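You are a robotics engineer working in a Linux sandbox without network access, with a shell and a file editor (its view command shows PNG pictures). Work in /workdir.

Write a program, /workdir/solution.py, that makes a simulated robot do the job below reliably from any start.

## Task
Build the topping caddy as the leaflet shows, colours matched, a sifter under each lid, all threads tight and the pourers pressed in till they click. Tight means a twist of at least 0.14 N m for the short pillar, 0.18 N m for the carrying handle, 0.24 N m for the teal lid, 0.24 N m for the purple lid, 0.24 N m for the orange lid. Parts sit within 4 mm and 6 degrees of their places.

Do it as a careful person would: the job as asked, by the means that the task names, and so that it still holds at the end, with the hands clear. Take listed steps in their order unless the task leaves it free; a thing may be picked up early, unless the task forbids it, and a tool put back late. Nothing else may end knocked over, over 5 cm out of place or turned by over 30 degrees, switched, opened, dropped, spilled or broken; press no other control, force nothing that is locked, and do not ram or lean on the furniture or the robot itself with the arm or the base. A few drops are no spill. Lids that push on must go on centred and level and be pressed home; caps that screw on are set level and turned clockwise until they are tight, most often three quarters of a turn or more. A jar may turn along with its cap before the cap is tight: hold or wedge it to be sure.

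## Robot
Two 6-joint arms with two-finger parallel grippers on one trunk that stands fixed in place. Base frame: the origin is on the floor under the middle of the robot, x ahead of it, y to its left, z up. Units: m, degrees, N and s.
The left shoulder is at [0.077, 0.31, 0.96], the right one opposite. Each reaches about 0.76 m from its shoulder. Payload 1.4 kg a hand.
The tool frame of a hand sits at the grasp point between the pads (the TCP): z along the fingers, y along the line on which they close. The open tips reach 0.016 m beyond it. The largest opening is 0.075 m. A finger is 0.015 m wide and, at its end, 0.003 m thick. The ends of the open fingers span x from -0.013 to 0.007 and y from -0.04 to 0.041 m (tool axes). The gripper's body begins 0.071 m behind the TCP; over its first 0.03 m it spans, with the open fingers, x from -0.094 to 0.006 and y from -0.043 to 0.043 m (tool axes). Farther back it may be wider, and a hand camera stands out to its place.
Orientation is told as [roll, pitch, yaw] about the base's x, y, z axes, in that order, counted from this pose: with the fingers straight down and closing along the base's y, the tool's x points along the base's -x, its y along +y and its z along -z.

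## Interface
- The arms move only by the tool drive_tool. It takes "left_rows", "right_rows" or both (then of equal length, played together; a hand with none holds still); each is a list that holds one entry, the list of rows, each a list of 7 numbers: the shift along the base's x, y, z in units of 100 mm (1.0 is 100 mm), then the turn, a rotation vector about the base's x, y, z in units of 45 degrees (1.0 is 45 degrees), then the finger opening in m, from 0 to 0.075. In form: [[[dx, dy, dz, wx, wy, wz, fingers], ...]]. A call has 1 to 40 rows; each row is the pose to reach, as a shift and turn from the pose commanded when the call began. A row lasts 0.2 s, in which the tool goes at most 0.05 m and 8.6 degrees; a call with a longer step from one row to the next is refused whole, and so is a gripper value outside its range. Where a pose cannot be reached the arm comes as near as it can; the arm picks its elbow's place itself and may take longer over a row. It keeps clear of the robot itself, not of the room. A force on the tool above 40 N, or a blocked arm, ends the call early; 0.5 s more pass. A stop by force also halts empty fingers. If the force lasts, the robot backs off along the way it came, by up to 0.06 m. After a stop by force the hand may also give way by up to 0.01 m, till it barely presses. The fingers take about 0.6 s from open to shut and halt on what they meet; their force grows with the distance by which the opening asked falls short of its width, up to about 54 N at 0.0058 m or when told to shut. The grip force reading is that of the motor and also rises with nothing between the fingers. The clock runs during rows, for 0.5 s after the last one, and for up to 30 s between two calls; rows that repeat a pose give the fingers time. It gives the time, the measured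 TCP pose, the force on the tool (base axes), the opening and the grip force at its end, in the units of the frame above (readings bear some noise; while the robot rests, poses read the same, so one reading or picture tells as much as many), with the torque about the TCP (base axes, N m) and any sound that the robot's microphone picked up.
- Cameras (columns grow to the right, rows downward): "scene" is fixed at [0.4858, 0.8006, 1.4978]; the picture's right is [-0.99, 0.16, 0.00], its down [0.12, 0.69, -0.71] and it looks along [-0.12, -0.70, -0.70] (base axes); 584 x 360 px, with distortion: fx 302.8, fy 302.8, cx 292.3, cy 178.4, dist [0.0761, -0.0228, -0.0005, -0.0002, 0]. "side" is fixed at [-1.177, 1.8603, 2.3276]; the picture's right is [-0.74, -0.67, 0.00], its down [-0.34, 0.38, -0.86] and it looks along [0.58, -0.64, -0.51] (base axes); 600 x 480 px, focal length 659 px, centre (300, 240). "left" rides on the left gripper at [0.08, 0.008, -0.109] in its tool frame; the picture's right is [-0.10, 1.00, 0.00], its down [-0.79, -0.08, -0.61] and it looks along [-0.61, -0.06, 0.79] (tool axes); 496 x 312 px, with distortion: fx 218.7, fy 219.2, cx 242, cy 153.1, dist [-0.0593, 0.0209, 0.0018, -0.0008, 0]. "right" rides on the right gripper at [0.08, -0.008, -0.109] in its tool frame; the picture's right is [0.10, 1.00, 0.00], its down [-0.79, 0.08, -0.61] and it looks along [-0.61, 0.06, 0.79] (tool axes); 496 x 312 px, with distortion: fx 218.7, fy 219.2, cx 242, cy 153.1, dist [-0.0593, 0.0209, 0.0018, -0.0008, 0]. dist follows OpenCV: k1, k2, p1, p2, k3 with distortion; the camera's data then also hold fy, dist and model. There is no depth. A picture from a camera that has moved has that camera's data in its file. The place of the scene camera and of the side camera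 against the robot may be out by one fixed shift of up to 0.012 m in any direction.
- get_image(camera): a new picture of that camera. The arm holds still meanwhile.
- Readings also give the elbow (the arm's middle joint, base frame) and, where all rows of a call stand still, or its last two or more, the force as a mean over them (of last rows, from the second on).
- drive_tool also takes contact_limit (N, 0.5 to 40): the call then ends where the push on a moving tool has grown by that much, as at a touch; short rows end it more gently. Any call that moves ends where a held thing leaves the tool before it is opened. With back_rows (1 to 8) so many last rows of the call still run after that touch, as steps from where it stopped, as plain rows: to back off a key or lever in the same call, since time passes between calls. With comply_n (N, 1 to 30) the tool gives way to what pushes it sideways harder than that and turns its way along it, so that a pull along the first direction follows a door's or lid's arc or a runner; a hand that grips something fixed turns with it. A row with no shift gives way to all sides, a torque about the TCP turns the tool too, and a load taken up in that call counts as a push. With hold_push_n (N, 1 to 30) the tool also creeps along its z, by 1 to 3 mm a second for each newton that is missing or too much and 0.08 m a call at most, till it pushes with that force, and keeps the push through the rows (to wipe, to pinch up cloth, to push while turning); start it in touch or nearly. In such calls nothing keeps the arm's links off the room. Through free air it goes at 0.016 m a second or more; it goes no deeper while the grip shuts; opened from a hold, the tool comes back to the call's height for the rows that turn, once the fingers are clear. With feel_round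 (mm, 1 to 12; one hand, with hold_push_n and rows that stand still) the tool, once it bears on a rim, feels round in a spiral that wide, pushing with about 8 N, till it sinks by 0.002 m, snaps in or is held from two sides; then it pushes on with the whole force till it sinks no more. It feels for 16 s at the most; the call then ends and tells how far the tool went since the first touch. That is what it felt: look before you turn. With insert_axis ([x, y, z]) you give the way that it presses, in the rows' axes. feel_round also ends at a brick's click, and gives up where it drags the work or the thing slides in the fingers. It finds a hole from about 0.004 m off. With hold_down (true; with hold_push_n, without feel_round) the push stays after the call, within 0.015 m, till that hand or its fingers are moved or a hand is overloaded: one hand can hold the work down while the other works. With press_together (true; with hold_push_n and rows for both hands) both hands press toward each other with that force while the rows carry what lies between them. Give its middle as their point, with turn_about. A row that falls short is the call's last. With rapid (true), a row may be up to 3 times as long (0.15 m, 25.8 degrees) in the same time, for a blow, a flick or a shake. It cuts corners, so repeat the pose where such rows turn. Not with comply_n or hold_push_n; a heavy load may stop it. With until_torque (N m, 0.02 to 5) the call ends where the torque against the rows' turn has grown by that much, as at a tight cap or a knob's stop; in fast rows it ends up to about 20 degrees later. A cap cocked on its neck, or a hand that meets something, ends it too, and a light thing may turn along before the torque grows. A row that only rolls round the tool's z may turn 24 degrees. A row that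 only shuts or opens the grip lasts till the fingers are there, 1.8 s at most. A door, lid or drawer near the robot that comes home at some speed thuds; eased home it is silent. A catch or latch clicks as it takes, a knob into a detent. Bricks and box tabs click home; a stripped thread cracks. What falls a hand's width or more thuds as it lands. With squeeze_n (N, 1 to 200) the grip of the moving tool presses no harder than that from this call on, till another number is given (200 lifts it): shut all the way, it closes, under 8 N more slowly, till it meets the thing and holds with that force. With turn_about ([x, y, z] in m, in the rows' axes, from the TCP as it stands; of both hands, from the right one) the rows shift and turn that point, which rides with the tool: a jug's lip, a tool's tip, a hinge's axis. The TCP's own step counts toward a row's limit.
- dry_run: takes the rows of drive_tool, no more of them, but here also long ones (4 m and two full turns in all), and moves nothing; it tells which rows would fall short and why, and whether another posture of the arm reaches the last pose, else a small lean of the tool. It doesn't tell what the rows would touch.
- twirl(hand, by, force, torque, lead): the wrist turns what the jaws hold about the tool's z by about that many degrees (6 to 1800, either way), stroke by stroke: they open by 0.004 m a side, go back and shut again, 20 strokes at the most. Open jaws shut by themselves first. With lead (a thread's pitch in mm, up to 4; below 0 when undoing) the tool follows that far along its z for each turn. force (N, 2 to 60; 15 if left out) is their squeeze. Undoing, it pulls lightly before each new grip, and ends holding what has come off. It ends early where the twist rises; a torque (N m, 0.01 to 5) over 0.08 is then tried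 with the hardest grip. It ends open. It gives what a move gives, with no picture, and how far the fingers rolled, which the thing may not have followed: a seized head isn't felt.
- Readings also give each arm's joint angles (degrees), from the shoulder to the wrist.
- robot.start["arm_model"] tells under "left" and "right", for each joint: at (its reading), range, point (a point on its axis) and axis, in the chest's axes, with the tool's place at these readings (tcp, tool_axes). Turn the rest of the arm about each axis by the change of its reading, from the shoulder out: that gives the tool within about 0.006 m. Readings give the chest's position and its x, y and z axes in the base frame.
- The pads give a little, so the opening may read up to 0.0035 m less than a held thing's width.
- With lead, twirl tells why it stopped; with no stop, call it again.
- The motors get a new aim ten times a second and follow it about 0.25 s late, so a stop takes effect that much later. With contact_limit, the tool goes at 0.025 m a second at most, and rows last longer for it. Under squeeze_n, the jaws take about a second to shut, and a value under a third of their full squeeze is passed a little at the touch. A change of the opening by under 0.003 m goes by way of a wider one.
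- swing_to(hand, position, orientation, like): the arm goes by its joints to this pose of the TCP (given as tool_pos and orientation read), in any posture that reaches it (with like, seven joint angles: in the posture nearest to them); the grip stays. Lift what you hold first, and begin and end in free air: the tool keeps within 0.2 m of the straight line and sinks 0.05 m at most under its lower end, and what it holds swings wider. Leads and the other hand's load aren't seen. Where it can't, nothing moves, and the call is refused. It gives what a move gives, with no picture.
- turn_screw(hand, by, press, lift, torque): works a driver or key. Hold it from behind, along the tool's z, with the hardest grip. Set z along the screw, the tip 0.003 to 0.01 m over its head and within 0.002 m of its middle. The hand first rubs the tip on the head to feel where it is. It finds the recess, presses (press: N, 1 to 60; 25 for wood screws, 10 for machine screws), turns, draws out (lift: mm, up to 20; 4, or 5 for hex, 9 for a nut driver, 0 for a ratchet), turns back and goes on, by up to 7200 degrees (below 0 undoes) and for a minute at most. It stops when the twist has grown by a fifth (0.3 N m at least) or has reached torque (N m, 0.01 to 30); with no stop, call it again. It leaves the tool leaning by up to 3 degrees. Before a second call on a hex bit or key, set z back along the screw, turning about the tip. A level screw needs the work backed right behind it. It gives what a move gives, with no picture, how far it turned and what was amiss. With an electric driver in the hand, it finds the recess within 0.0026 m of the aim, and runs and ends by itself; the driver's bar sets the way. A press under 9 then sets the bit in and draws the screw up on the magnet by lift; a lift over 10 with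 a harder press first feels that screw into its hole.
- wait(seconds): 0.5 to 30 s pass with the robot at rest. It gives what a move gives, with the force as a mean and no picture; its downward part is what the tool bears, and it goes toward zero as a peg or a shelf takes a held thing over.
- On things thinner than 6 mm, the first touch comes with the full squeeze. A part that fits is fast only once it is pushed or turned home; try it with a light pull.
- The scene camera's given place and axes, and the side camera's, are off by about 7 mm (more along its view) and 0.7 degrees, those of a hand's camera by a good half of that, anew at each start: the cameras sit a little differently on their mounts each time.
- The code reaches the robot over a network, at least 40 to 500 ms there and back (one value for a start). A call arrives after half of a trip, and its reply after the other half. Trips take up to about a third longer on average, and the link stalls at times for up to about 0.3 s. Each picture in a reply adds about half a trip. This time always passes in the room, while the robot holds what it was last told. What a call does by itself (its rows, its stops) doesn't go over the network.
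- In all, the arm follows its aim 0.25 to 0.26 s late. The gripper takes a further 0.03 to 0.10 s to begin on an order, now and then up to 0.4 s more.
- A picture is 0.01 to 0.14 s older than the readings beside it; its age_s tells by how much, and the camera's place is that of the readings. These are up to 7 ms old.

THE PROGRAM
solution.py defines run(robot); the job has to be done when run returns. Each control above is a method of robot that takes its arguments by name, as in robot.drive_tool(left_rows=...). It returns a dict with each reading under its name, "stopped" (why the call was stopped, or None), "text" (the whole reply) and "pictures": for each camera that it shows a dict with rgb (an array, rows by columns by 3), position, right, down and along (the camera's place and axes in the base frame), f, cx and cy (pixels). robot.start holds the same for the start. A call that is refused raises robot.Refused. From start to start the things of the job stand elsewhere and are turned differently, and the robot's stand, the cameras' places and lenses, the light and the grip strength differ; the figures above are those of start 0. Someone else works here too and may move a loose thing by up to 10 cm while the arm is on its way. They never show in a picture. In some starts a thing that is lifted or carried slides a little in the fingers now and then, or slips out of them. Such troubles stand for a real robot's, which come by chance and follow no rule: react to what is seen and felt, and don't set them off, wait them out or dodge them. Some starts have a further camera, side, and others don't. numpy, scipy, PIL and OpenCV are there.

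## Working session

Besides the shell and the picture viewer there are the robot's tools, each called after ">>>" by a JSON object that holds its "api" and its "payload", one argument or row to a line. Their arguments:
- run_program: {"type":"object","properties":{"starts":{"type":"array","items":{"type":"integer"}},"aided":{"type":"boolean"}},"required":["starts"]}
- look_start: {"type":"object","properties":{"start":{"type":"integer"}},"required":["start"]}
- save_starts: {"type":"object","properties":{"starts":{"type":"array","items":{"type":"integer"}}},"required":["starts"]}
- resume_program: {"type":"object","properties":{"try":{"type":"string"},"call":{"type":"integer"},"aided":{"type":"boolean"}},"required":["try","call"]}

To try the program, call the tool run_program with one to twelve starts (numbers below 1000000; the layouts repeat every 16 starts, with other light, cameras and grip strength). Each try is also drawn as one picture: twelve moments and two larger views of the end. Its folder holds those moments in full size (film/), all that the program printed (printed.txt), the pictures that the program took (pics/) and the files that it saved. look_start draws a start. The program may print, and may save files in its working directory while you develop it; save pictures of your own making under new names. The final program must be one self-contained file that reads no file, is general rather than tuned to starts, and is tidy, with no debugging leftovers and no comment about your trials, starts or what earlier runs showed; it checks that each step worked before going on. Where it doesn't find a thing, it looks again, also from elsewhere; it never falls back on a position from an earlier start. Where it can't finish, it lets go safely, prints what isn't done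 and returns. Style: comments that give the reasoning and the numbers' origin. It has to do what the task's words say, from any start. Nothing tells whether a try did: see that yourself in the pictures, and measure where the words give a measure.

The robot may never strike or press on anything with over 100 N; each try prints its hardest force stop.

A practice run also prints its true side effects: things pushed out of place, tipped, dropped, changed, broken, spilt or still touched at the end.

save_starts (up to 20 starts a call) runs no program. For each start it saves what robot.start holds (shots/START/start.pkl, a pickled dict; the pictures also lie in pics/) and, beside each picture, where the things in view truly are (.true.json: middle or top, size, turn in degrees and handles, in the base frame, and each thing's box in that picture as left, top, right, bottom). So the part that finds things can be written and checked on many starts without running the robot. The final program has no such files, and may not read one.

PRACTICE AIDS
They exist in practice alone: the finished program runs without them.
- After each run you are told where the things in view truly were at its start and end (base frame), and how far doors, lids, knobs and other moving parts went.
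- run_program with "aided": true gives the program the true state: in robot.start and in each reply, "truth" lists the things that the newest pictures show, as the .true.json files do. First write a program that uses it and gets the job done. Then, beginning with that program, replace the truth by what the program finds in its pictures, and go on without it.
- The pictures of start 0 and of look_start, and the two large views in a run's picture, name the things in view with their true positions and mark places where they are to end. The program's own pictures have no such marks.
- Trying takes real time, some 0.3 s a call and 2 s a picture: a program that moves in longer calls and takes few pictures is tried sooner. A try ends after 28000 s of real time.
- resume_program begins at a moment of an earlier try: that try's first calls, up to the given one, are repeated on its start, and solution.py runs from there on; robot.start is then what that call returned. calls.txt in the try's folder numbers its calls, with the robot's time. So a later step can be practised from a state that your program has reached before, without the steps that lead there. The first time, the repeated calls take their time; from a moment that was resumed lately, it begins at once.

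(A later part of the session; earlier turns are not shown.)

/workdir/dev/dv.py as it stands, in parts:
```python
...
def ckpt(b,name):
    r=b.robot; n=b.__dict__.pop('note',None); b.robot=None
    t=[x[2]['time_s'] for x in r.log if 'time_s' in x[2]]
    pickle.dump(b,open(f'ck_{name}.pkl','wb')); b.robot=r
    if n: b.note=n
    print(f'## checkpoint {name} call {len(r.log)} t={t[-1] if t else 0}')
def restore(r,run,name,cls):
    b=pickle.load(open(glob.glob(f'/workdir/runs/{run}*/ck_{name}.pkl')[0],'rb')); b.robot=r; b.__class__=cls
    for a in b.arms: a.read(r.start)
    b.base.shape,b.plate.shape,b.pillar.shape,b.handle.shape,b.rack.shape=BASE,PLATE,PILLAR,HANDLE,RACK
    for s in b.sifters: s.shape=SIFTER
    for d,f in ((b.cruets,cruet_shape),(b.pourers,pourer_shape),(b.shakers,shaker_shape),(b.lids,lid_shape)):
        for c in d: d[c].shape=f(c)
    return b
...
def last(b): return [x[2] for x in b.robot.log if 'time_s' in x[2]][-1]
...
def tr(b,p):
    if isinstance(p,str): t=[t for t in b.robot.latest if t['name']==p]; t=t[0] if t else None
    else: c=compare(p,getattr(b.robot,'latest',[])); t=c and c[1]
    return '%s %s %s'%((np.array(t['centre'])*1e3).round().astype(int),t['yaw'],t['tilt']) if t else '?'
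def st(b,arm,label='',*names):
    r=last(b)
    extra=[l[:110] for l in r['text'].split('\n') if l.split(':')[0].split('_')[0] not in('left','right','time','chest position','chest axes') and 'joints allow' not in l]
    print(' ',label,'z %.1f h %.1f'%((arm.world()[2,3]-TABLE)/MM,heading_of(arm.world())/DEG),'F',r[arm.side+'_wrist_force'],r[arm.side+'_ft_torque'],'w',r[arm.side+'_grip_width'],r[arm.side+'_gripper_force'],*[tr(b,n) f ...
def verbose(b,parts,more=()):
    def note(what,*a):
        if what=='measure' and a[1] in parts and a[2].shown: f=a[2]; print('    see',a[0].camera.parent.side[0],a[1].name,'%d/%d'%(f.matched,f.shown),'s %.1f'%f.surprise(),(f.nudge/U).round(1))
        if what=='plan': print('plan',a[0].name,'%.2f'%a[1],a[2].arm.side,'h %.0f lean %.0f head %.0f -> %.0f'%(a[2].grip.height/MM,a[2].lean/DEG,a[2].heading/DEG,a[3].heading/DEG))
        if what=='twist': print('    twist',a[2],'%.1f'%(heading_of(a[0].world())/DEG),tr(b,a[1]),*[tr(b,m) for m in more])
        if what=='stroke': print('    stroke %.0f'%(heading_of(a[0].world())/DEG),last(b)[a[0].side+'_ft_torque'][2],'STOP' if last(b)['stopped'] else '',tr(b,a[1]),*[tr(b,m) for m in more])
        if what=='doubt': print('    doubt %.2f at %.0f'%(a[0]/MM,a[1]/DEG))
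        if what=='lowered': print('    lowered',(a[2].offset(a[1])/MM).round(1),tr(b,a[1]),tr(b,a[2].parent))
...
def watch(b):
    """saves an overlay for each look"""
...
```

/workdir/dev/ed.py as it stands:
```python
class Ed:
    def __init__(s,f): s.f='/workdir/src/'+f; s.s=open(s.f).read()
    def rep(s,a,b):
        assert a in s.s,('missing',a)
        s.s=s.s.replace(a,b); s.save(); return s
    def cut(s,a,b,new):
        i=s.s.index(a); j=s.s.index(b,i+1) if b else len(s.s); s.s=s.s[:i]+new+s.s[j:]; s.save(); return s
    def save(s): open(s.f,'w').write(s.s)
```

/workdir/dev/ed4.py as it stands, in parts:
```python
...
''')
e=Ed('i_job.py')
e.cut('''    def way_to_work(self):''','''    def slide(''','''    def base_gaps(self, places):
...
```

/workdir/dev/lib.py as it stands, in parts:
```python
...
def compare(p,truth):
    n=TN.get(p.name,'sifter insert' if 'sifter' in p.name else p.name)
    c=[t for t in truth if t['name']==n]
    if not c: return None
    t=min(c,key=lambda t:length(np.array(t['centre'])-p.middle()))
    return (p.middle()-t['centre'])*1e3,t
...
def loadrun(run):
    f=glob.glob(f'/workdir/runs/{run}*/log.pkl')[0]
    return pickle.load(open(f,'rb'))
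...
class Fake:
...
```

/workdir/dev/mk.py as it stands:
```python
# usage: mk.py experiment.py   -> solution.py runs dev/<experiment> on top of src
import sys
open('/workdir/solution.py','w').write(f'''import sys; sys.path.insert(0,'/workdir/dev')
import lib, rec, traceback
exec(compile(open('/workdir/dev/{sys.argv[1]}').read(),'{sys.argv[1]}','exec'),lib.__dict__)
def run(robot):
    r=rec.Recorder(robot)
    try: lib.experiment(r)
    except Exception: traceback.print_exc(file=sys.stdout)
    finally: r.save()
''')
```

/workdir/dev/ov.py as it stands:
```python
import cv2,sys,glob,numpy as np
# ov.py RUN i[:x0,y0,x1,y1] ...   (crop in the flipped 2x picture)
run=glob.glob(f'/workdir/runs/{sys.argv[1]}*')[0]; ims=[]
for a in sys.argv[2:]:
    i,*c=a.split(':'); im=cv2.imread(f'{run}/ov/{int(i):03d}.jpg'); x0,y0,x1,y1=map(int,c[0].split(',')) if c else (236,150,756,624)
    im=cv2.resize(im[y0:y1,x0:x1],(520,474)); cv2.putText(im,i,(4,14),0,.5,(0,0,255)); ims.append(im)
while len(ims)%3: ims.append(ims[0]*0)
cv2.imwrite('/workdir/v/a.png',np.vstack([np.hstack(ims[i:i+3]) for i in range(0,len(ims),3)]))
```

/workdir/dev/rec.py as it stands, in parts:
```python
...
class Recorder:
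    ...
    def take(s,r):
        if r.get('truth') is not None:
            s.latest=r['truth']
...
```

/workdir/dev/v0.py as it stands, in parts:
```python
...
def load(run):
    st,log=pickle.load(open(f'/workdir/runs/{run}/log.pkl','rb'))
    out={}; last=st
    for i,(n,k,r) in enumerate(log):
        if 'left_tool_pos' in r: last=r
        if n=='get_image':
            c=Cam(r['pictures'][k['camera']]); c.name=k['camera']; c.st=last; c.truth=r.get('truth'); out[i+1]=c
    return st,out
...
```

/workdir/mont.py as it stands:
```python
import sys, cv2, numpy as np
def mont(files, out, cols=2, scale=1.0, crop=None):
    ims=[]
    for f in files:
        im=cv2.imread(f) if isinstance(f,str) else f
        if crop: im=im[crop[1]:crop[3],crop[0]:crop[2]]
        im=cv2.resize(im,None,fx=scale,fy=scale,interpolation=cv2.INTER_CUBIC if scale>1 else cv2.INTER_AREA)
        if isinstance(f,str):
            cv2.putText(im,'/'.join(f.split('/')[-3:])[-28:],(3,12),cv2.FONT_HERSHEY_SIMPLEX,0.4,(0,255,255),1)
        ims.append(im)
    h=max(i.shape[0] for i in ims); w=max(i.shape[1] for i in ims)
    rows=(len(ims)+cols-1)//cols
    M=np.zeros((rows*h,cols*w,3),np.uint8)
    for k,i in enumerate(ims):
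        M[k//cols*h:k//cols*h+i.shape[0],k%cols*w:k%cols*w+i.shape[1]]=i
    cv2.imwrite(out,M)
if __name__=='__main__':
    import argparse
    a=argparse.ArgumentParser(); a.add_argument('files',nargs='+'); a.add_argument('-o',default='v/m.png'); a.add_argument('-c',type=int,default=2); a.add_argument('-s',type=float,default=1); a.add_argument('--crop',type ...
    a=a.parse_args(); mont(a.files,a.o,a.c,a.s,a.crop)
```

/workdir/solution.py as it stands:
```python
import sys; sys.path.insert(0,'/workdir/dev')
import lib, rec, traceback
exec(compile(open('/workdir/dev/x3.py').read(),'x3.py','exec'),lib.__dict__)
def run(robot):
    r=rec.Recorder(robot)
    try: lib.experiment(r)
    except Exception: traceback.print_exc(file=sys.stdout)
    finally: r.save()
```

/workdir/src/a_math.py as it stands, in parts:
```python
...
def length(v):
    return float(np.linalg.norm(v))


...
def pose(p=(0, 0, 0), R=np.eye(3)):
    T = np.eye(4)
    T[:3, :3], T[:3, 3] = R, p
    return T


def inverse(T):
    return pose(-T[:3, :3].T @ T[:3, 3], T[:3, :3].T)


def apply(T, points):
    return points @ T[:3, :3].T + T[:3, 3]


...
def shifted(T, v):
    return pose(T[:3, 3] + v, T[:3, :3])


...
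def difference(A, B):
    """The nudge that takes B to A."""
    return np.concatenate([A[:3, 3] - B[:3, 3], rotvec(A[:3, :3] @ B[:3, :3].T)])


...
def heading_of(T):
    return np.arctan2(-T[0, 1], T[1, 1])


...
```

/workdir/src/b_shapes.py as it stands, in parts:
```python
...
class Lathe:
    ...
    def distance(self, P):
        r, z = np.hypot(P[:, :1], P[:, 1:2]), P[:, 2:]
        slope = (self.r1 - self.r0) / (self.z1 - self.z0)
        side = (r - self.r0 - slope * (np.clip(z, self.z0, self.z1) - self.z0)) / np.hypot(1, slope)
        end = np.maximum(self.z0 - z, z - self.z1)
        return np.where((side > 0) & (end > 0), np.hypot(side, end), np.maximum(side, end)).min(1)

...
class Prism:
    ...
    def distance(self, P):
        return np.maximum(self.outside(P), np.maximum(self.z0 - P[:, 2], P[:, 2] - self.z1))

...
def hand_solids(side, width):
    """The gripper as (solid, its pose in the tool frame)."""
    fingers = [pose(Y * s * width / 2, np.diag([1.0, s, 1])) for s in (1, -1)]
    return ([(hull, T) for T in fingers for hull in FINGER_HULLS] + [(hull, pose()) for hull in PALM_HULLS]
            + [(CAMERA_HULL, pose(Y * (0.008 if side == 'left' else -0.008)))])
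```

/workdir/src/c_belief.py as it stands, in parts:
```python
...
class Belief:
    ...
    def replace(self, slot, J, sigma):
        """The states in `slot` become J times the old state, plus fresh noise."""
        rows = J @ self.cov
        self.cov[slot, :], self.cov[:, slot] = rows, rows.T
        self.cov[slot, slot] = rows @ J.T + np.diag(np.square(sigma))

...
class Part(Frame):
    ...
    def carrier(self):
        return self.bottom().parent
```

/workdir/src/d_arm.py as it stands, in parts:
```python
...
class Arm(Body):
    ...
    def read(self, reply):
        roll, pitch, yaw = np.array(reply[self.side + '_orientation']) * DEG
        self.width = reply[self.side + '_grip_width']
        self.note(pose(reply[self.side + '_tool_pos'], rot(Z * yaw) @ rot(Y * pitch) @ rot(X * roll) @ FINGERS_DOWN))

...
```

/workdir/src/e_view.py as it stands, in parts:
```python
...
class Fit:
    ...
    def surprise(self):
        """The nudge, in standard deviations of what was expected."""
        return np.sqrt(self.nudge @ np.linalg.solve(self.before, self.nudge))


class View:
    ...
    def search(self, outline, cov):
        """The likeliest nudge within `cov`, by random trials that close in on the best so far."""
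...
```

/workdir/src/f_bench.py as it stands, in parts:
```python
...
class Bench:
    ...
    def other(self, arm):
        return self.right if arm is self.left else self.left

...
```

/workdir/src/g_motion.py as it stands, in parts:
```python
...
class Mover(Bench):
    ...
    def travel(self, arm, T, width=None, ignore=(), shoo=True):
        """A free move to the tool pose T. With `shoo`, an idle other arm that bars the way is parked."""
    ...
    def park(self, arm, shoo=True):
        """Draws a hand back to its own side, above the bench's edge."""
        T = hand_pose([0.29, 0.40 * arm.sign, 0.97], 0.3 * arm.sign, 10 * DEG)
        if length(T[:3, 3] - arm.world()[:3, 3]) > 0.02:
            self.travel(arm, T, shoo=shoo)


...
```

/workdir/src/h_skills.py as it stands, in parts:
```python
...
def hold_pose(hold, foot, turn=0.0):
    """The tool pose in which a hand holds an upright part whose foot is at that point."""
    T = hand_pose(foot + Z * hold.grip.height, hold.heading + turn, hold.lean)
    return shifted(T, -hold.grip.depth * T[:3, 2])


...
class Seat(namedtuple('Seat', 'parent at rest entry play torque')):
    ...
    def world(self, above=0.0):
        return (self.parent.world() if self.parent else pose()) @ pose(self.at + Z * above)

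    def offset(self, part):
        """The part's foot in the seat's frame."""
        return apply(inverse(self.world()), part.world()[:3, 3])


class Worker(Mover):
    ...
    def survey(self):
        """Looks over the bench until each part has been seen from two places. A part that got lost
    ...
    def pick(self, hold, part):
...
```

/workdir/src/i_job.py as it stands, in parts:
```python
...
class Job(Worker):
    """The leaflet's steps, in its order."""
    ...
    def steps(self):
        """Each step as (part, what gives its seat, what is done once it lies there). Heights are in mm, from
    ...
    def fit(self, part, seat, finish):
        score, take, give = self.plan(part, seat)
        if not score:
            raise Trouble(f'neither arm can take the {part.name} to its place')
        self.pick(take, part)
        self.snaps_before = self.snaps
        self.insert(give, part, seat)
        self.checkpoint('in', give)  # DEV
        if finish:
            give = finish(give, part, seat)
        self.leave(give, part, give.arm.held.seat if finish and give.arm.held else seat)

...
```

```bash
cd /workdir/dev; cat >> dv.py <<'E'
def nm(p): return p.name.replace(' ','_')
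def err(b,p,ref=None):
    """belief minus truth of p relative to ref, mm"""
    L=getattr(b.robot,'latest',[]); c=compare(p,L); d=ref and compare(ref,L)
    if not c: return '?'
    return str((c[0]-(d[0] if d else 0)).round().astype(int)).replace('  ',' ')+'t%s'%c[1]['tilt']
def logged(b):
    cur={}
    def P(*a): print('[%d]'%len(b.robot.log),*a)
    def note(what,*a):
        if what=='plan':
            cur['p']=a[0]; P('plan',a[0].name,'%.2f'%a[1],*([a[2].arm.side,'h %.0f lean %.0f head %.0f -> %.0f'%(a[2].grip.height/MM,a[2].lean/DEG,a[2].heading/DEG,a[3].heading/DEG)] if a[1] else []))
        if what=='measure' and a[2].shown and (a[1] is cur.get('p') or a[1].carrier() or a[1] is cur.get('s')):
            f=a[2]; P('   see',a[0].camera.parent.side[0],a[1].name,'%d/%d'%(f.matched,f.shown),'s %.1f'%f.surprise(),(f.nudge/U).round(1))
        if what=='twist': print('     twist',a[2],'%.1f'%(heading_of(a[0].world())/DEG),tr(b,a[1]),tr(b,a[1].parent))
        if what=='stroke': P('   stroke %.0f'%(heading_of(a[0].world())/DEG),last(b)[a[0].side+'_ft_torque'][2],last(b)[a[0].side+'_wrist_force'],'STOP' if last(b)['stopped'] else '',tr(b,a[1]),tr(b,a[1].parent))
        if what=='doubt': print('    doubt %.2f at %.0f'%(a[0]/MM,a[1]/DEG))
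        if what=='lowered': P('   lowered to %.1f'%(a[3]/MM),(a[2].offset(a[1])/MM).round(1),'err',err(b,a[1],a[2].parent),'F',last(b)[a[0].side+'_wrist_force'])
        if what=='drag': P('   drag',(a[0]/U).round(1),tr(b,b.base),tr(b,b.pillar))
        if what=='press': P('   press',a[3],b.snaps,(a[2].offset(a[1])/MM).round(1))
        if what=='meeting': P('   meeting',a[0],a[1])
        if what=='drive' and a[1]['stopped'] and 'torque' not in a[1]['stopped']: P('   STOPPED',a[1]['stopped'])
        if what=='drive':
            h=[l for l in a[1]['text'].split('\n') if l.startswith('heard')]
            if h: P('   ',h)
    b.note=note; watch(b)
    def checkpoint(name,*extra):
        b.extra=extra; del b.checkpoint; ckpt(b,'%s_%s'%(nm(cur['p']) if 'p' in cur else '',name)); b.checkpoint=checkpoint
    b.checkpoint=checkpoint; b.cur=cur
def restore(r,run,name,cls=None):
    b=pickle.load(open(glob.glob(f'/workdir/runs/{run}*/ck_{name}.pkl')[0],'rb')); b.robot=r; b.__class__=Job
    for a in b.arms: a.read(r.start)
    b.base.shape,b.plate.shape,b.pillar.shape,b.handle.shape,b.rack.shape=BASE,PLATE,PILLAR,HANDLE,RACK
    for s in b.sifters: s.shape=SIFTER
    for d,f in ((b.cruets,cruet_shape),(b.pourers,pourer_shape),(b.shakers,shaker_shape),(b.lids,lid_shape)):
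        for c in d: d[c].shape=f(c)
    old=b.__dict__.get('cur',{}); logged(b); b.cur.update(old); return b
def rest(b,until=None):
    for part,seat,finish in b.steps():
        if part.seat: continue
        s=seat(); b.cur['s']=s.parent; b.fit(part,s,finish)
        print('  DONE',part.name,(s.offset(part)/MM).round(1),tr(b,part),tr(b,s.parent),tr(b,b.base)); b.checkpoint('done')
        if part.name==until: break
E
cat > x3.py <<'E'
def experiment(r):
    b=Job(r); logged(b); b.survey(); b.checkpoint('survey'); rest(b)
E
python3 - <<'E'
from ed import Ed
Ed('i_job.py').rep('''        self.pick(take, part)
''','''        self.park(self.other(take.arm))
        self.pick(take, part)
''')
E
```

```text
(no output)
```

>>> {"api": "run_program", "payload": {
  "starts": [32,33],
  "aided": true
}}

```text
start 32: the program ran to its end; ended at 891 s after 334 calls; force stops 0; side effects: cd cruet0 is still touched; picture: runs/029_start32/film.png
truly, at the start (base frame, m): caddy base middle [0.478, 0.062, 0.757], turned -89.0 degrees; guard plate middle [0.589, 0.401, 0.751], turned -92.0 degrees; green cruet middle [0.737, -0.113, 0.807], turned -141.0 degrees; red cruet middle [0.732, -0.255, 0.807], turned -139.0 degrees; yellow cruet middle [0.621, -0.153, 0.807], turned -144.0 degrees; teal shaker middle [0.45, 0.37, 0.784], turned -66.0 degrees; sifter insert middle [0.342, 0.268, 0.749], turned -85.0 degrees; purple shaker middle [0.449, 0.497, 0.784], turned -83.0 degrees; sifter insert middle [0.349, 0.351, 0.749], turned -70.0 degrees; orange shaker middle [0.423, 0.251, 0.784], turned -62.0 degrees; sifter insert middle [0.371, 0.483, 0.749], turned -46.0 degrees; short pillar middle [0.449, -0.102, 0.768], turned -113.0 degrees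; carrying handle middle [0.535, -0.32, 0.813], turned -90.0 degrees; green pourer middle [0.535, -0.26, 0.776], turned -90.0 degrees; red pourer middle [0.535, -0.14, 0.776], turned -90.0 degrees; yellow pourer middle [0.535, -0.2, 0.776], turned -90.0 degrees
truly, at the end (base frame, m): caddy base middle [0.429, -0.006, 0.757], turned -105.0 degrees; guard plate middle [0.429, -0.007, 0.801], turned -106.0 degrees; green cruet middle [0.503, 0.05, 0.881], turned -155.0 degrees; red cruet middle [0.48, -0.019, 0.819], turned -34.0 degrees; yellow cruet middle [0.621, -0.153, 0.807], turned -144.0 degrees; teal shaker middle [0.45, 0.37, 0.784], turned -66.0 degrees; sifter insert middle [0.342, 0.268, 0.749], turned -85.0 degrees; purple shaker middle [0.449, 0.497, 0.784], turned -83.0 degrees; sifter insert middle [0.349, 0.351, 0.749], turned -70.0 degrees; orange shaker middle [0.423, 0.251, 0.784], turned -62.0 degrees; sifter insert middle [0.371, 0.483, 0.749], turned -46.0 degrees; short pillar middle [0.429, -0.006, 0.793], turned -107.0 degrees; carrying handle middle [0.429, -0.006, 0.879], turned -27.0 degrees; green pourer middle [0.535, -0.26, 0.776], turned -90.0 degrees; red pourer middle [0.535, -0.14, 0.776], turned -90.0 degrees; yellow pourer middle [0.535, -0.2, 0.776], turned -90.0 degrees
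0.3, 0.4, -1.0]
[296]    lowered to 23.5 [ 0.3 -3.9 46.9] err [-1 1 -1]t1 F [-4.0, -8.8, -1.6]
[298]    see r green cruet 43/60 s 0.8 [-1.3  0.5  1.   0.2  0.4  0.1]
    doubt 1.61 at 136
[300]    see l base 121/159 s 1.8 [ 1.1  0.   0.2  0.2  0.  -0.1]
[300]    see l green cruet 63/72 s 2.0 [ 1.8  0.9 -1.  -0.1 -0.5  0.5]
    doubt 0.85 at 100
[305]    lowered to 35.2 [ 0.6 -1.  35.7] err [ 1 -2 -1]t0 F [-2.1, -4.1, -0.3]
[306]    lowered to 23.5 [ 0.4 -1.  36. ] err [ 1 -2 0]t0 F [-0.1, 0.5, -0.5]
[307]    lowered to 23.5 [ 0.7 -4.3 43.1] err [ 1 -2 0]t1 F [-1.1, -3.3, -1.5]
[308]    lowered to 23.5 [-2.1 -5.8 49.3] err [ 2 -1 0]t1 F [-2.5, -6.1, -0.4]
[310]    see r green cruet 41/62 s 0.9 [-1.4  0.5  1.2 -0.   0.3 -0. ]
    doubt 1.60 at 137
[312]    see l base 116/159 s 1.0 [ 0.4 -0.6  0.1  0.1  0.1 -0. ]
[312]    see l green cruet 60/79 s 1.7 [ 0.4  1.3 -0.9 -0.1 -0.3  0.6]
    doubt 0.81 at 101
[317]    lowered to 35.2 [ 1.  -0.3 37.3] err [ 1 -2 0]t1 F [0.2, 0.2, -0.9]
[318]    lowered to 23.5 [ 2.9 -0.9 32.7] err [ 2 -1 -1]t0 F [-0.8, -1.2, -1.1]
[319]    lowered to 23.5 [ 2.6 -2.8 37.1] err [1 0 0]t1 F [-0.9, -1.7, -0.3]
[320]    lowered to 23.5 [ 2.4 -3.1 41.3] err [ 0 0 -1]t1 F [-3.5, -8.8, -0.6]
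[322]    see r green cruet 39/61 s 1.4 [-2.6  1.7  0.5  0.6  0.7 -0.4]
    doubt 1.55 at 136
[324]    see l base 123/158 s 1.3 [ 0.6  0.3 -0.3  0.1  0.1  0.1]
[324]    see l green cruet 61/77 s 1.5 [ 1.2  1.  -0.6 -0.2 -0.5 -0.2]
    doubt 0.81 at 100
[329]    lowered to 35.2 [ 1.  -0.  32.2] err [ 1 -2 0]t1 F [0.1, 0.8, -1.3]
[330]    lowered to 23.5 [ 3.5 -0.9 23.3] err [ 1 -2 0]t1 F [1.7, 2.4, -1.2]
[331]    lowered to 11.7 [ 3.4 -1.  21.3] err [ 1 -1 -1]t1 F [0.9, 0.1, -0.2]
[332]    lowered to 11.7 [ 3.7 -2.1 22.4] err [ 1 -1 0]t1 F [1.7, 3.0, -0.7]
[333]    lowered to 11.7 [ 3.3 -0.6 24.5] err [ 1 -1 0]t1 F [0.6, 1.0, -0.7]
Traceback (most recent call last):
  File "solution.py", line 6, in run
    try: lib.experiment(r)
         ~~~~~~~~~~~~~~^^^
  File "x3.py", line 2, in experiment
    for _f in sorted(glob.glob('/workdir/src/*.py')): exec(compile(open(_f).read(),_f,'exec'))
                                                                 ^^^^^^^
  File "dv.py", line 98, in rest
  File "/workdir/src/i_job.py", line 242, in fit
    self.insert(give, part, seat)
    ~~~~~~~~~~~^^^^^^^^^^^^^^^^^^
  File "/workdir/src/h_skills.py", line 258, in insert
    raise Trouble(f'the {part.name} does not go in')
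lib.Trouble: the green cruet does not go in

start 33: the program ran to its end; ended at 290 s after 115 calls; force stops 0; side effects: cd post is still touched; picture: runs/029_start33/film.png
truly, at the start (base frame, m): caddy base middle [0.513, 0.073, 0.757], turned -94.0 degrees; guard plate middle [0.595, 0.353, 0.751], turned -102.0 degrees; green cruet middle [0.617, -0.225, 0.807], turned -117.0 degrees; red cruet middle [0.633, -0.35, 0.807], turned -82.0 degrees; yellow cruet middle [0.673, -0.06, 0.807], turned -86.0 degrees; teal shaker middle [0.429, 0.374, 0.784], turned -73.0 degrees; sifter insert middle [0.336, 0.276, 0.749], turned -91.0 degrees; purple shaker middle [0.428, 0.465, 0.784], turned -95.0 degrees; sifter insert middle [0.345, 0.343, 0.749], turned -82.0 degrees; orange shaker middle [0.418, 0.255, 0.784], turned -80.0 degrees; sifter insert middle [0.354, 0.454, 0.749], turned -67.0 degrees; short pillar middle [0.432, -0.108, 0.768], turned -56.0 degrees; carrying handle middle [0.535, -0.32, 0.813], turned -90.0 degrees; green pourer middle [0.535, -0.26, 0.776], turned -90.0 degrees; red pourer middle [0.535, -0.14, 0.776], turned -90.0 degrees; yellow pourer middle [0.535, -0.2, 0.776], turned -90.0 degrees
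truly, at the end (base frame, m): caddy base middle [0.433, 0.049, 0.757], turned -101.0 degrees; guard plate middle [0.595, 0.353, 0.751], turned -102.0 degrees; green cruet middle [0.617, -0.225, 0.807], turned -117.0 degrees; red cruet middle [0.633, -0.35, 0.807], turned -82.0 degrees; yellow cruet middle [0.673, -0.06, 0.807], turned -86.0 degrees; teal shaker middle [0.429, 0.374, 0.784], turned -73.0 degrees; sifter insert middle [0.336, 0.276, 0.749], turned -91.0 degrees; purple shaker middle [0.428, 0.465, 0.784], turned -95.0 degrees; sifter insert middle [0.345, 0.343, 0.749], turned -82.0 degrees; orange shaker middle [0.418, 0.255, 0.784], turned -80.0 degrees; sifter insert middle [0.354, 0.454, 0.749], turned -67.0 degrees; short pillar middle [0.433, 0.049, 0.793], turned -32.0 degrees; carrying handle middle [0.535, -0.32, 0.813], turned -90.0 degrees; green pourer middle [0.535, -0.26, 0.776], turned -90.0 degrees; red pourer middle [0.535, -0.14, 0.776], turned -90.0 degrees; yellow pourer middle [0.535, -0.2, 0.776], turned -90.0 degrees
-0.1 -0.6  0.5]
    doubt 0.41 at 162
[48]    lowered to 4.0 [0.2 0.7 3.6] err [ 1 0 -2]t0 F [-0.3, 0.6, -1.2]
## checkpoint pillar_in call 49 t=85.5
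[50]    stroke -118 0.04 [-3.6, 0.8, 0.0]  [513  73 797] -117.0 0 [512  73 757] -94.0 0
[55]    stroke -96 0.05 [-2.3, -0.1, 2.3]  [513  73 796] 107.0 0 [513  73 757] -94.0 0
[60]    stroke -95 0.08 [-1.9, 1.7, 0.6]  [513  73 796] -35.0 0 [513  73 757] -94.0 0
[65]    stroke -96 0.02 [-2.3, 0.5, 1.7]  [512  72 795] -155.0 0 [512  73 757] -94.0 0
[70]    stroke -95 0.05 [-2.6, 0.4, 0.7]  [512  72 795] 85.0 0 [512  72 757] -94.0 0
[75]    stroke -95 0.03 [-3.5, 1.8, 1.4]  [512  72 795] -35.0 0 [512  72 757] -94.0 0
[80]    stroke -96 0.02 [-3.5, 0.1, 1.0]  [512  73 794] -155.0 0 [512  73 757] -94.0 0
[85]    stroke -95 0.02 [-0.6, -0.5, 2.4]  [512  73 794] 85.0 0 [512  73 757] -94.0 0
[90]    stroke -95 0.04 [-1.9, 1.0, 1.3]  [511  73 794] -35.0 0 [511  73 757] -94.0 0
[95]    stroke -96 -0.03 [-2.4, 0.4, 1.4]  [511  73 793] -155.0 0 [511  73 757] -94.0 0
[100]    stroke -95 0.02 [-2.8, 0.6, 0.4]  [511  73 793] 85.0 0 [511  73 757] -94.0 0
[105]    stroke -79 -0.13 [-0.6, -0.2, 0.7] STOP [510  73 793] -19.0 0 [510  73 757] -94.0 0
     twist 0.24 -83.2 [510  73 793] -23.0 0 [510  73 757] -94.0 0
     twist 0.26 -88.6 [510  73 793] -28.0 0 [510  73 757] -94.0 0
     twist 0.43 -92.6 [510  74 793] -31.0 0 [510  74 757] -97.0 0
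## checkpoint pillar_tight call 108 t=276.9
[112]    drag [-82.8 -25.6  -0.3   0.   -0.  -12.3] [510  75 757] -96.0 0 [510  74 793] -31.0 0
[115]    see l pillar 45/71 s 2.8 [ 0.5 -5.8  7.5  0.1 -1.  -9.5]
[115]    see l base 289/493 s 12.1 [-5.9  2.7 -0.2  0.5  0.3  7.2]
Traceback (most recent call last):
  File "solution.py", line 6, in run
    try: lib.experiment(r)
         ~~~~~~~~~~~~~~^^^
  File "x3.py", line 2, in experiment
    for _f in sorted(glob.glob('/workdir/src/*.py')): exec(compile(open(_f).read(),_f,'exec'))
                                                                 ^^^^^^^
  File "dv.py", line 98, in rest
  File "/workdir/src/i_job.py", line 245, in fit
    give = finish(give, part, seat)
  File "/workdir/src/i_job.py", line 119, in screw_pillar
    return self.draw_closer(hold, pillar)
           ~~~~~~~~~~~~~~~~^^^^^^^^^^^^^^
  File "/workdir/src/i_job.py", line 123, in draw_closer
    hold = self.slide(hold, goal)
  File "/workdir/src/i_job.py", line 113, in slide
    raise Trouble('the base did not follow the hand')
lib.Trouble: the base did not follow the hand
```

```bash
cd /workdir/dev; python3 - <<'E'
s=open('mk.py').read().replace('''    try: lib.experiment(r)
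    except Exception: traceback.print_exc(file=sys.stdout)
    finally: r.save()''','''    out=sys.stdout; sys.stdout=open('log.txt','w',buffering=1); end='ok'
    try: lib.experiment(r)
    except Exception as x: traceback.print_exc(file=sys.stdout); end=repr(x)[:150]
    finally: r.save(); sys.stdout.close(); sys.stdout=out; print(end)''')
open('mk.py','w').write(s)
E
python3 mk.py x3.py; cd ../runs; grep -v "stroke" 029_start32/printed.txt | head -118 | cut -c1-150
```

```text
## checkpoint _survey call 42 t=83.6
[42] plan pillar 1.00 left h 19 lean 22 head -47 -> -30
[44]    see l pillar 67/77 s 0.9 [ 0.6 -0.3 -1.  -0.2  0.6  0.2]
[50]    see l base 452/453 s 1.2 [ 0.3  0.4  0.8 -0.   0.   0.1]
[50]    see l pillar 35/63 s 2.2 [ 0.9 -0.5 -0.6 -1.6  1.8  0.3]
    doubt 0.86 at 150
[52]    see r base 295/324 s 2.1 [ 3.   1.8 -1.4  0.  -0.1  0.1]
[52]    see r pillar 16/17 s 1.0 [-2.3 -4.1  1.2 -0.5 -1.1  0.8]
    doubt 0.43 at 155
[55]    lowered to 4.0 [0.1 0.  3. ] err [ 0 0 -1]t0 F [0.3, 0.8, 1.8]
## checkpoint pillar_in call 56 t=115.6
     twist 0.18 -86.2 [479  62 793] -86.0 0 [479  62 757] -89.0 0
     twist 0.22 -91.4 [479  62 793] -91.0 0 [479  62 757] -89.0 0
     twist 0.42 -95.5 [480  63 793] -94.0 0 [480  63 757] -92.0 0
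## checkpoint pillar_tight call 115 t=326.3
[119]    drag [-53.1 -19.6  -0.2   0.   -0.1 -13.4] [480  63 757] -92.0 0 [480  63 793] -94.0 0
[122]    see l pillar 40/74 s 3.8 [  0.3  -5.2   7.5   1.8  -0.7 -35.1]
[122]    see l base 480/496 s 1.3 [ 2.9  2.1  0.3  0.  -0.   2.7]
[122]    drag [ 0.5  0.2 -0.1 -0.   0.  -0.9] [428  43 757] -102.0 0 [428  43 793] -98.0 0
[126]    drag [  0.5 -49.9  -0.1  -0.    0.   -0.9] [428  43 757] -102.0 0 [428  43 793] -97.0 0
[129]    see l pillar 33/72 s 3.0 [-11.5 -10.2   8.5  -0.5  -0.4   1.6]
[129]    see l base 484/492 s 0.7 [ 0.1  1.1  0.3  0.1 -0.1  0.6]
[129]    drag [ 0.3 -0.  -0.1 -0.1  0.  -0.8] [429  -7 757] -102.0 0 [429  -7 793] -97.0 0
     twist 0.24 21.7 [429  -6 793] -99.0 0 [429  -6 757] -102.0 0
     twist 0.29 16.1 [429  -6 793] -104.0 0 [429  -6 757] -102.0 0
     twist 0.48 11.6 [429  -6 793] -107.0 0 [429  -6 757] -105.0 0
[140]    see l base 465/473 s 1.6 [ 0.1 -0.   0.9 -0.1  0.  -3.2]
[140]    see l pillar 53/59 s 1.8 [ 3.3  0.4 -3.6 -0.2 -0.5 24. ]
  DONE pillar [0. 0. 0.] [429  -6 793] -107.0 0 [429  -6 757] -105.0 0 [429  -6 757] -105.0 0
## checkpoint pillar_done call 140 t=366.0
[140] plan plate 0.89 left h 17 lean 30 head -12 -> -26
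[142]    see l plate 380/386 s 1.1 [-0.4  0.  -0.9 -0.1  0.1 -0.1]
[149]    see l base 57/60 s 1.7 [ 0.4  0.8  1.2  0.  -0.1  0. ]
[149]    see l plate 363/396 s 0.6 [ 0.1  0.1  0.3  0.  -0.   0. ]
    doubt 0.50 at 156
[153]    lowered to 23.3 [ 0.  -0.3 20.5] err [1 0 1]t0 F [0.1, 0.8, -1.3]
[154]    lowered to 11.7 [0.2 0.3 9.2] err [0 1 1]t0 F [0.8, -0.5, 1.2]
[155]    lowered to 0.0 [ 0.6  0.5 -0. ] err [0 0 0]t0 F [-0.9, 0.2, 1.4]
## checkpoint plate_in call 155 t=396.4
[159]    see l base 107/113 s 0.9 [-0.1  0.5  0.3 -0.1 -0.1  0.1]
[159]    see l plate 382/387 s 0.3 [ 0.1  0.1  0.2 -0.1  0.2 -0.1]
  DONE plate [0.6 0.7 0. ] [429  -7 801] -105.0 0 [429  -6 757] -105.0 0 [429  -6 757] -105.0 0
## checkpoint plate_done call 159 t=400.8
[159] plan handle 0.99 right h 117 lean 30 head -33 -> 69
[162]    see r handle 97/104 s 0.4 [ 0.1  0.1 -0.3 -0.  -0.1 -0.1]
[168]    see r handle 110/121 s 2.1 [ 0.5  3.6 -1.4  0.4  0.2  1.3]
    doubt 0.97 at 78
[170]    see l plate 289/324 s 1.0 [ 0.2 -0.3 -0.2 -0.1  0.  -0.2]
[170]    see l handle 96/99 s 1.9 [ 2.9 -2.6 -0.5 -0.4  0.2 -0.4]
    doubt 0.66 at 142
[173]    see l plate 282/291 s 2.6 [-1.   0.9 -0.3  0.2  0.5 -0.2]
[173]    see l handle 99/101 s 2.9 [ 0.1 -0.2 -1.3 -0.2  0.1 -0.1]
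    doubt 0.34 at 84
[178]    lowered to 4.0 [ 0.9 -0.2  3.7] err [0 0 0]t0 F [0.4, 0.1, 1.8]
## checkpoint handle_in call 179 t=459.0
     twist 0.13 89.5 [429  -6 879] -7.0 0 [429  -7 801] -105.0 0
     twist 0.18 84.5 [429  -6 879] -12.0 0 [429  -7 801] -105.0 0
     twist 0.25 78.8 [429  -6 879] -17.0 0 [429  -7 801] -105.0 0
     twist 0.34 73.7 [429  -6 879] -22.0 0 [429  -7 801] -105.0 0
     twist 0.45 68.6 [429  -6 879] -27.0 0 [429  -7 801] -106.0 0
[244]    see r handle 104/109 s 0.7 [-0.2 -0.9 -0.3 -0.1 -0.   0.2]
  DONE handle [-0.  0. -0.] [429  -6 879] -27.0 0 [429  -7 801] -106.0 0 [429  -6 757] -105.0 0
## checkpoint handle_done call 244 t=681.2
[244] plan red cruet 0.63 right h 127 lean 60 head -12 -> 94
[246]    see r red cruet 65/71 s 0.9 [-0.6  0.2 -0.1 -0.  -0.1 -0.2]
[254]    see r red cruet 60/66 s 1.5 [ 0.8 -2.  -0.2 -1.2 -0.4  1.9]
    doubt 2.61 at 82
[256]    see l base 42/64 s 1.3 [-0.1  0.3  0.1 -0.1  0.1 -0.7]
[256]    see l red cruet 58/70 s 3.1 [-0.   4.7  0.3  1.1 -0.3 -0.2]
    doubt 1.10 at 106
[258]    lowered to 35.2 [-0.1  1.6 32.2] err [ 1 -1 0]t0 F [1.0, 0.1, 0.0]
[259]    lowered to 23.5 [ 0.7  0.9 19.8] err [ 1 -2 -1]t0 F [0.7, -0.4, -0.8]
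[260]    lowered to 11.7 [0.3 1.2 8.5] err [ 1 -1 -1]t0 F [0.0, -0.2, -0.1]
[261]    lowered to 0.0 [-0.9  1.1 -0.1] err [ 0 -2 -2]t0 F [-2.1, -0.2, 0.6]
## checkpoint red_cruet_in call 262 t=722.3
[266]    see r red cruet 65/71 s 1.0 [ 0.3 -1.7  1.3 -0.5 -0.  -0.1]
  DONE red cruet [-0.9  1.   0.2] [480 -19 819] -34.0 0 [429  -6 757] -105.0 0 [429  -6 757] -105.0 0
## checkpoint red_cruet_done call 266 t=726.7
[266] plan green cruet 0.59 right h 127 lean 75 head -15 -> -28
[268]    see r green cruet 62/69 s 1.4 [-0.7  1.7  0.2  0.2  0.   0.1]
[277]    see r green cruet 38/61 s 1.7 [-0.5 -1.   0.  -0.4  0.5  1.7]
    doubt 1.65 at 135
[279]    see l base 119/166 s 2.1 [-0.1 -0.3 -0.8  0.2  0.1 -0.7]
[279]    see l green cruet 68/77 s 2.6 [ 0.9  0.3 -2.   0.1  0.  -0.4]
    doubt 0.87 at 102
[281]    lowered to 35.2 [ 1.3 -0.8 33.1] err [0 0 0]t1 F [-0.2, 1.2, -1.4]
[282]    lowered to 23.5 [ 1.3 -0.8 33.1] err [0 0 0]t1 F [0.0, 1.5, -0.9]
[283]    lowered to 23.5 [ 3.4 -3.7 43. ] err [ 1 -1 0]t1 F [-1.3, -4.0, -0.2]
[284]    lowered to 23.5 [ 0.6 -4.1 51.4] err [ 0 -1 0]t1 F [-1.8, -4.4, -1.7]
[286]    see r green cruet 42/61 s 1.1 [-2.1  1.2  0.6  0.4  0.7  0. ]
    doubt 1.64 at 136
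[288]    see l base 116/154 s 1.5 [ 0.5 -0.2  0.5  0.1  0.1 -0. ]
[288]    see l green cruet 62/77 s 1.8 [ 0.6  1.7 -0.9 -0.2 -0.  -0.3]
    doubt 0.83 at 100
[292]    lowered to 35.2 [-1.5 -0.5 38.8] err [ 0 0 -1]t1 F [-0.2, 0.0, -0.4]
[293]    lowered to 35.2 [ 1.4 -2.5 34.9] err [ 0 -1 0]t0 F [0.1, 1.3, -1.6]
[294]    lowered to 23.5 [-0.3 -1.  34.6] err [ 1 -1 0]t0 F [-0.5, 0.1, -1.6]
[295]    lowered to 23.5 [ 1.5 -3.5 40.9] err [0 1 0]t1 F [0.3, 0.4, -1.0]
[296]    lowered to 23.5 [ 0.3 -3.9 46.9] err [-1 1 -1]t1 F [-4.0, -8.8, -1.6]
[298]    see r green cruet 43/60 s 0.8 [-1.3  0.5  1.   0.2  0.4  0.1]
    doubt 1.61 at 136
[300]    see l base 121/159 s 1.8 [ 1.1  0.   0.2  0.2  0.  -0.1]
[300]    see l green cruet 63/72 s 2.0 [ 1.8  0.9 -1.  -0.1 -0.5  0.5]
    doubt 0.85 at 100
[305]    lowered to 35.2 [ 0.6 -1.  35.7] err [ 1 -2 -1]t0 F [-2.1, -4.1, -0.3]
[306]    lowered to 23.5 [ 0.4 -1.  36. ] err [ 1 -2 0]t0 F [-0.1, 0.5, -0.5]
[307]    lowered to 23.5 [ 0.7 -4.3 43.1] err [ 1 -2 0]t1 F [-1.1, -3.3, -1.5]
[308]    lowered to 23.5 [-2.1 -5.8 49.3] err [ 2 -1 0]t1 F [-2.5, -6.1, -0.4]
[310]    see r green cruet 41/62 s 0.9 [-1.4  0.5  1.2 -0.   0.3 -0. ]
    doubt 1.60 at 137
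[312]    see l base 116/159 s 1.0 [ 0.4 -0.6  0.1  0.1  0.1 -0. ]
[312]    see l green cruet 60/79 s 1.7 [ 0.4  1.3 -0.9 -0.1 -0.3  0.6]
    doubt 0.81 at 101
[317]    lowered to 35.2 [ 1.  -0.3 37.3] err [ 1 -2 0]t1 F [0.2, 0.2, -0.9]
[318]    lowered to 23.5 [ 2.9 -0.9 32.7] err [ 2 -1 -1]t0 F [-0.8, -1.2, -1.1]
[319]    lowered to 23.5 [ 2.6 -2.8 37.1] err [1 0 0]t1 F [-0.9, -1.7, -0.3]
[320]    lowered to 23.5 [ 2.4 -3.1 41.3] err [ 0 0 -1]t1 F [-3.5, -8.8, -0.6]
[322]    see r green cruet 39/61 s 1.4 [-2.6  1.7  0.5  0.6  0.7 -0.4]
```

```bash
cd /workdir/dev; cat > rp.py <<'E'
from lib import *
import sys
st,log=loadrun(sys.argv[1])
for i in map(int,sys.argv[2:]):
    n,k,r=log[i-1]
    print(i,n,[(a,len(v[0]) if 'rows' in a else v) for a,v in k.items()],r.get('left_joint angles'),r.get('right_joint angles'),[l[:400] for l in r['text'].split('\n') if l.split(':')[0].split('_')[0] not in('left','right','time','chest position','chest axes')])
E
python3 rp.py 029_start32 276 281 282 283 284; python3 - <<'E'
from lib import *
st,log=loadrun('029_start32'); print(st['arm_model']['right']['range'])
E
python3 ov.py 029_start32 277:0,0,992,624 279:0,0,992,624 288:0,0,992,624
```

```text
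276 drive_tool [('right_rows', 22)] [-24.9, -5.3, 0.0, 111.3, 60.4, 87.1, -7.1] [52.7, 57.5, 0.0, 49.9, 45.9, 160.5, 61.1] ["right joints allow a turn about the tool's z of: [50.0, -30.0]"]
281 drive_tool [('right_rows', 4)] [-1.9, 37.2, 0.0, 84.4, 57.4, 28.2, -93.1] [52.9, 59.3, 0.0, 52.5, 43.0, 161.0, 61.7] ['right hand out of reach, approached as far as the arm can: row 3 (row 3: the arm would meet the other arm; short by 0.007 m and 0.0 degrees)', "right joints allow a turn about the tool's z of: [50.0, 0.0]"]
282 drive_tool [('right_rows', 4)] [-1.9, 37.2, 0.0, 84.4, 57.4, 28.2, -93.1] [52.9, 59.3, 0.0, 52.5, 43.0, 161.0, 61.7] ['right hand out of reach, approached as far as the arm can: row 2 (row 2: the arm would meet the other arm; short by 0.008 m and 0.0 degrees)', "right joints allow a turn about the tool's z of: [50.0, 0.0]"]
283 drive_tool [('right_rows', 37)] [-1.9, 37.2, 0.0, 84.4, 57.4, 28.2, -93.1] [52.9, 58.9, 0.0, 50.6, 46.4, 160.6, 62.3] ["right joints allow a turn about the tool's z of: [50.0, 0.0]"]
284 drive_tool [('right_rows', 37)] [-1.9, 37.2, 0.0, 84.4, 57.4, 28.2, -93.1] [52.9, 59.0, 0.0, 48.3, 48.2, 160.2, 62.0] ["right joints allow a turn about the tool's z of: [50.0, -20.0]"]
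[[-148.0, 173.0], [-88.0, 118.0], [0.0, 0.0], [2.0, 175.0], [-88.0, 88.0], [2.0, 178.0], [-118.0, 118.0]]
```

View /workdir/v/a.png

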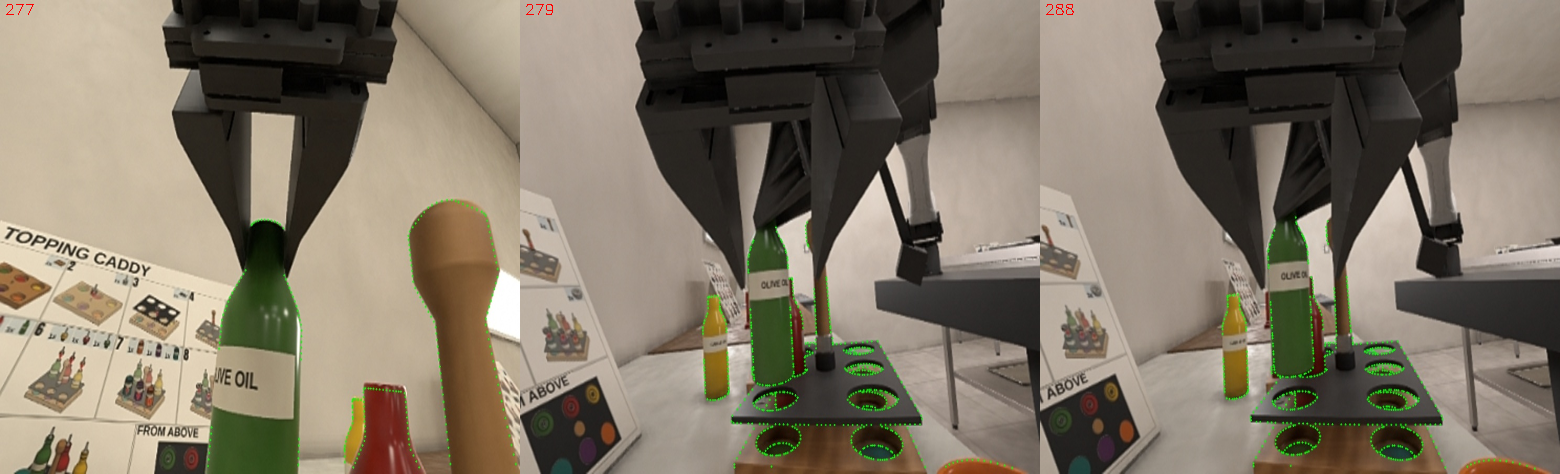

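```bash
cd /workdir/dev; cat > x3.py <<'E'
def handgap(TR,wR,TL,wL):
    A=[(s,TR@T) for s,T in hand_solids('right',wR)]; B=[(s,TL@T) for s,T in hand_solids('left',wL)]
    best=(9,)
    for i,(a,Ta) in enumerate(A):
        for j,(s,T) in enumerate(B):
            best=min(best,(s.distance(apply(inverse(T)@Ta,a.skin)).min(),i,j))
    return '%.0f(%d,%d)'%(best[0]/MM,*best[1:])
def experiment(r):
    b=Job(r)
    for p in b.parts: p.known=True; p.local=pose([3,3,.74])
    R,L=b.right,b.left
    b.park(R); b.park(L); foot=np.array([.35,0,.93])
    def probe(T0,way,n=30,step=.004):
        # from the present pose along `way`
        rows=[[*(difference(shifted(L.command,way*step*k),L.command)/np.repeat([.1,45*DEG],3)),L.aim] for k in range(1,n+1)]
        rep=r.dry_run(left_rows=[rows]); return rep['text']
    first=True
    for lean,rel,wR in ((45,180,.052),(45,150,.052),(45,210,.052),(60,180,.052),(30,180,.052),(45,180,.066)):
        hL=-90*DEG; low=Hold(L,FOOT_GRIP,87*DEG,hL); TL=hold_pose(low,foot)
        b.travel(L,shifted(TL,-.11*TL[:3,2]),.06)
        b.travel(R,hold_pose(Hold(R,GRIPS['lid'][0],lean*DEG,hL+rel*DEG),foot+Z*.08),wR)
        t=probe(TL,TL[:3,2],36)
        if first: print(t); first=False
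        m=[l for l in t.split('\n') if 'row' in l]
        print(lean,rel,wR,'goal gap',handgap(R.world(),wR,TL,.06),m[0][:230] if m else t[:100])
        import re
        k=re.search(r'rows? (\d+)',t)
        if k and 'meet' in t: k=int(k.group(1)); print('   first short at %.0f mm before the goal, gap'%(110-4*k),handgap(R.world(),wR,shifted(L.world(),TL[:3,2]*.004*k),.06))
E
python3 - <<'E'
from lib import *
exec(open('x3.py').read())
st,log=loadrun('029_start32'); r=Fake(); r.start=st; b=Job(r)
for i in (276,281,282,330):
    for a in b.arms: a.read(log[i-1][2])
    print(i,handgap(b.right.world(),b.right.width,b.left.world(),b.left.width),length(b.left.world()[:3,3]-b.right.world()[:3,3]))
E
```

```text
276 172(9,6) 0.41819792309382964
281 37(9,7) 0.14243820146896818
282 37(9,7) 0.14243820146896818
330 39(9,7) 0.14443249082641227
```

>>> {"api": "run_program", "payload": {
  "starts": [0]
}}

```text
start 0: the program ran to its end; ended at 5 s after 2 calls; force stops 0; side effects: none; picture: runs/030_start0/film.png
truly, at the start (base frame, m): caddy base middle [0.478, 0.062, 0.757], turned -89.0 degrees; guard plate middle [0.588, 0.402, 0.751], turned -92.0 degrees; green cruet middle [0.737, -0.113, 0.807], turned -141.0 degrees; red cruet middle [0.732, -0.255, 0.807], turned -139.0 degrees; yellow cruet middle [0.621, -0.153, 0.807], turned -144.0 degrees; teal shaker middle [0.45, 0.37, 0.784], turned -65.0 degrees; sifter insert middle [0.342, 0.268, 0.749], turned -85.0 degrees; purple shaker middle [0.449, 0.497, 0.784], turned -83.0 degrees; sifter insert middle [0.349, 0.351, 0.749], turned -70.0 degrees; orange shaker middle [0.423, 0.251, 0.784], turned -62.0 degrees; sifter insert middle [0.371, 0.483, 0.749], turned -46.0 degrees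; short pillar middle [0.449, -0.102, 0.768], turned -113.0 degrees; carrying handle middle [0.535, -0.32, 0.813], turned -90.0 degrees; green pourer middle [0.535, -0.26, 0.776], turned -90.0 degrees; red pourer middle [0.535, -0.14, 0.776], turned -90.0 degrees; yellow pourer middle [0.535, -0.2, 0.776], turned -90.0 degrees
truly, at the end (base frame, m): caddy base middle [0.478, 0.062, 0.757], turned -89.0 degrees; guard plate middle [0.588, 0.402, 0.751], turned -92.0 degrees; green cruet middle [0.737, -0.113, 0.807], turned -141.0 degrees; red cruet middle [0.732, -0.255, 0.807], turned -139.0 degrees; yellow cruet middle [0.621, -0.153, 0.807], turned -144.0 degrees; teal shaker middle [0.45, 0.37, 0.784], turned -65.0 degrees; sifter insert middle [0.342, 0.268, 0.749], turned -85.0 degrees; purple shaker middle [0.449, 0.497, 0.784], turned -83.0 degrees; sifter insert middle [0.349, 0.351, 0.749], turned -70.0 degrees; orange shaker middle [0.423, 0.251, 0.784], turned -62.0 degrees; sifter insert middle [0.371, 0.483, 0.749], turned -46.0 degrees; short pillar middle [0.449, -0.102, 0.768], turned -113.0 degrees; carrying handle middle [0.535, -0.32, 0.813], turned -90.0 degrees; green pourer middle [0.535, -0.26, 0.776], turned -90.0 degrees; red pourer middle [0.535, -0.14, 0.776], turned -90.0 degrees; yellow pourer middle [0.535, -0.2, 0.776], turned -90.0 degrees
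NoWay("out of the left arm's reach")
```

```bash
cd /workdir/runs; cat 030*/log.txt | cut -c1-420
```

```text
Traceback (most recent call last):
  File "solution.py", line 7, in run
    try: lib.experiment(r)
         ~~~~~~~~~~~~~~^^^
  File "x3.py", line 20, in experiment
    TN={'base':'caddy base','plate':'guard plate','pillar':'short pillar','handle':'carrying handle'}
            ^^^^^^^^^^^^^^^^^^^^^^^^^^^^^^^^^^^^^^^^^
  File "/workdir/src/g_motion.py", line 178, in travel
    raise NoWay(f'out of the {arm.side} arm\'s reach')
lib.NoWay: out of the left arm's reach
```

```bash
cd /workdir/dev; python3 - <<'E'
s=open('x3.py').read(); s=s[:s.index('def experiment')]; open('dv.py','a').write(s)
E
cat > x3.py <<'E'
def experiment(r):
    import re
    b=Job(r)
    R,L=b.right,b.left; foot=np.array([.40,-.02,.90]); first=True
    def rows(arm,Ts,w): return [[[*(difference(T,arm.command)/np.repeat([.1,45*DEG],3)),w] for T in Ts]]
    for hL,lL,lean,rel,wR,up in [(-85,87,*a) for a in ((45,180,.052,0),(45,150,.052,0),(45,210,.052,0),(45,120,.052,0),(60,180,.052,0),(60,150,.052,0),(75,180,.052,0),(30,180,.052,0),(45,180,.066,0),(45,180,.052,.02),(45,180,.052,.04),(85,180,.052,0),(85,120,.052,0),(85,90,.052,0))]:
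        TL=hold_pose(Hold(L,FOOT_GRIP,lL*DEG,hL*DEG),foot); TR=hold_pose(Hold(R,GRIPS['lid'][0],lean*DEG,(hL+rel)*DEG),foot+Z*(.08+up))
        back=np.r_[.12,np.arange(.1,-.03,-.004)]; Ls=[shifted(TL,-d*TL[:3,2]) for d in back]
        rep=r.dry_run(left_rows=rows(L,Ls,.05),right_rows=rows(R,[TR]*len(Ls),wR)); t=rep['text']
        if first: print({k:v for k,v in rep.items() if k!='pictures'}); first=False
        k=re.search(r'row (\d+): the arm would meet',t); print(lean,rel,wR,up,'goal gap',handgap(TR,wR,TL,.05),end=' ')
        if k: k=int(k.group(1))-1; print('first short %.0f mm before the goal, gap'%(back[k]/MM),handgap(TR,wR,Ls[k],.05),t[:150].replace('\n','|'))
        else: print(t[:200].replace('\n','|'))
E
python3 mk.py x3.py
```

```text
(no output)
```

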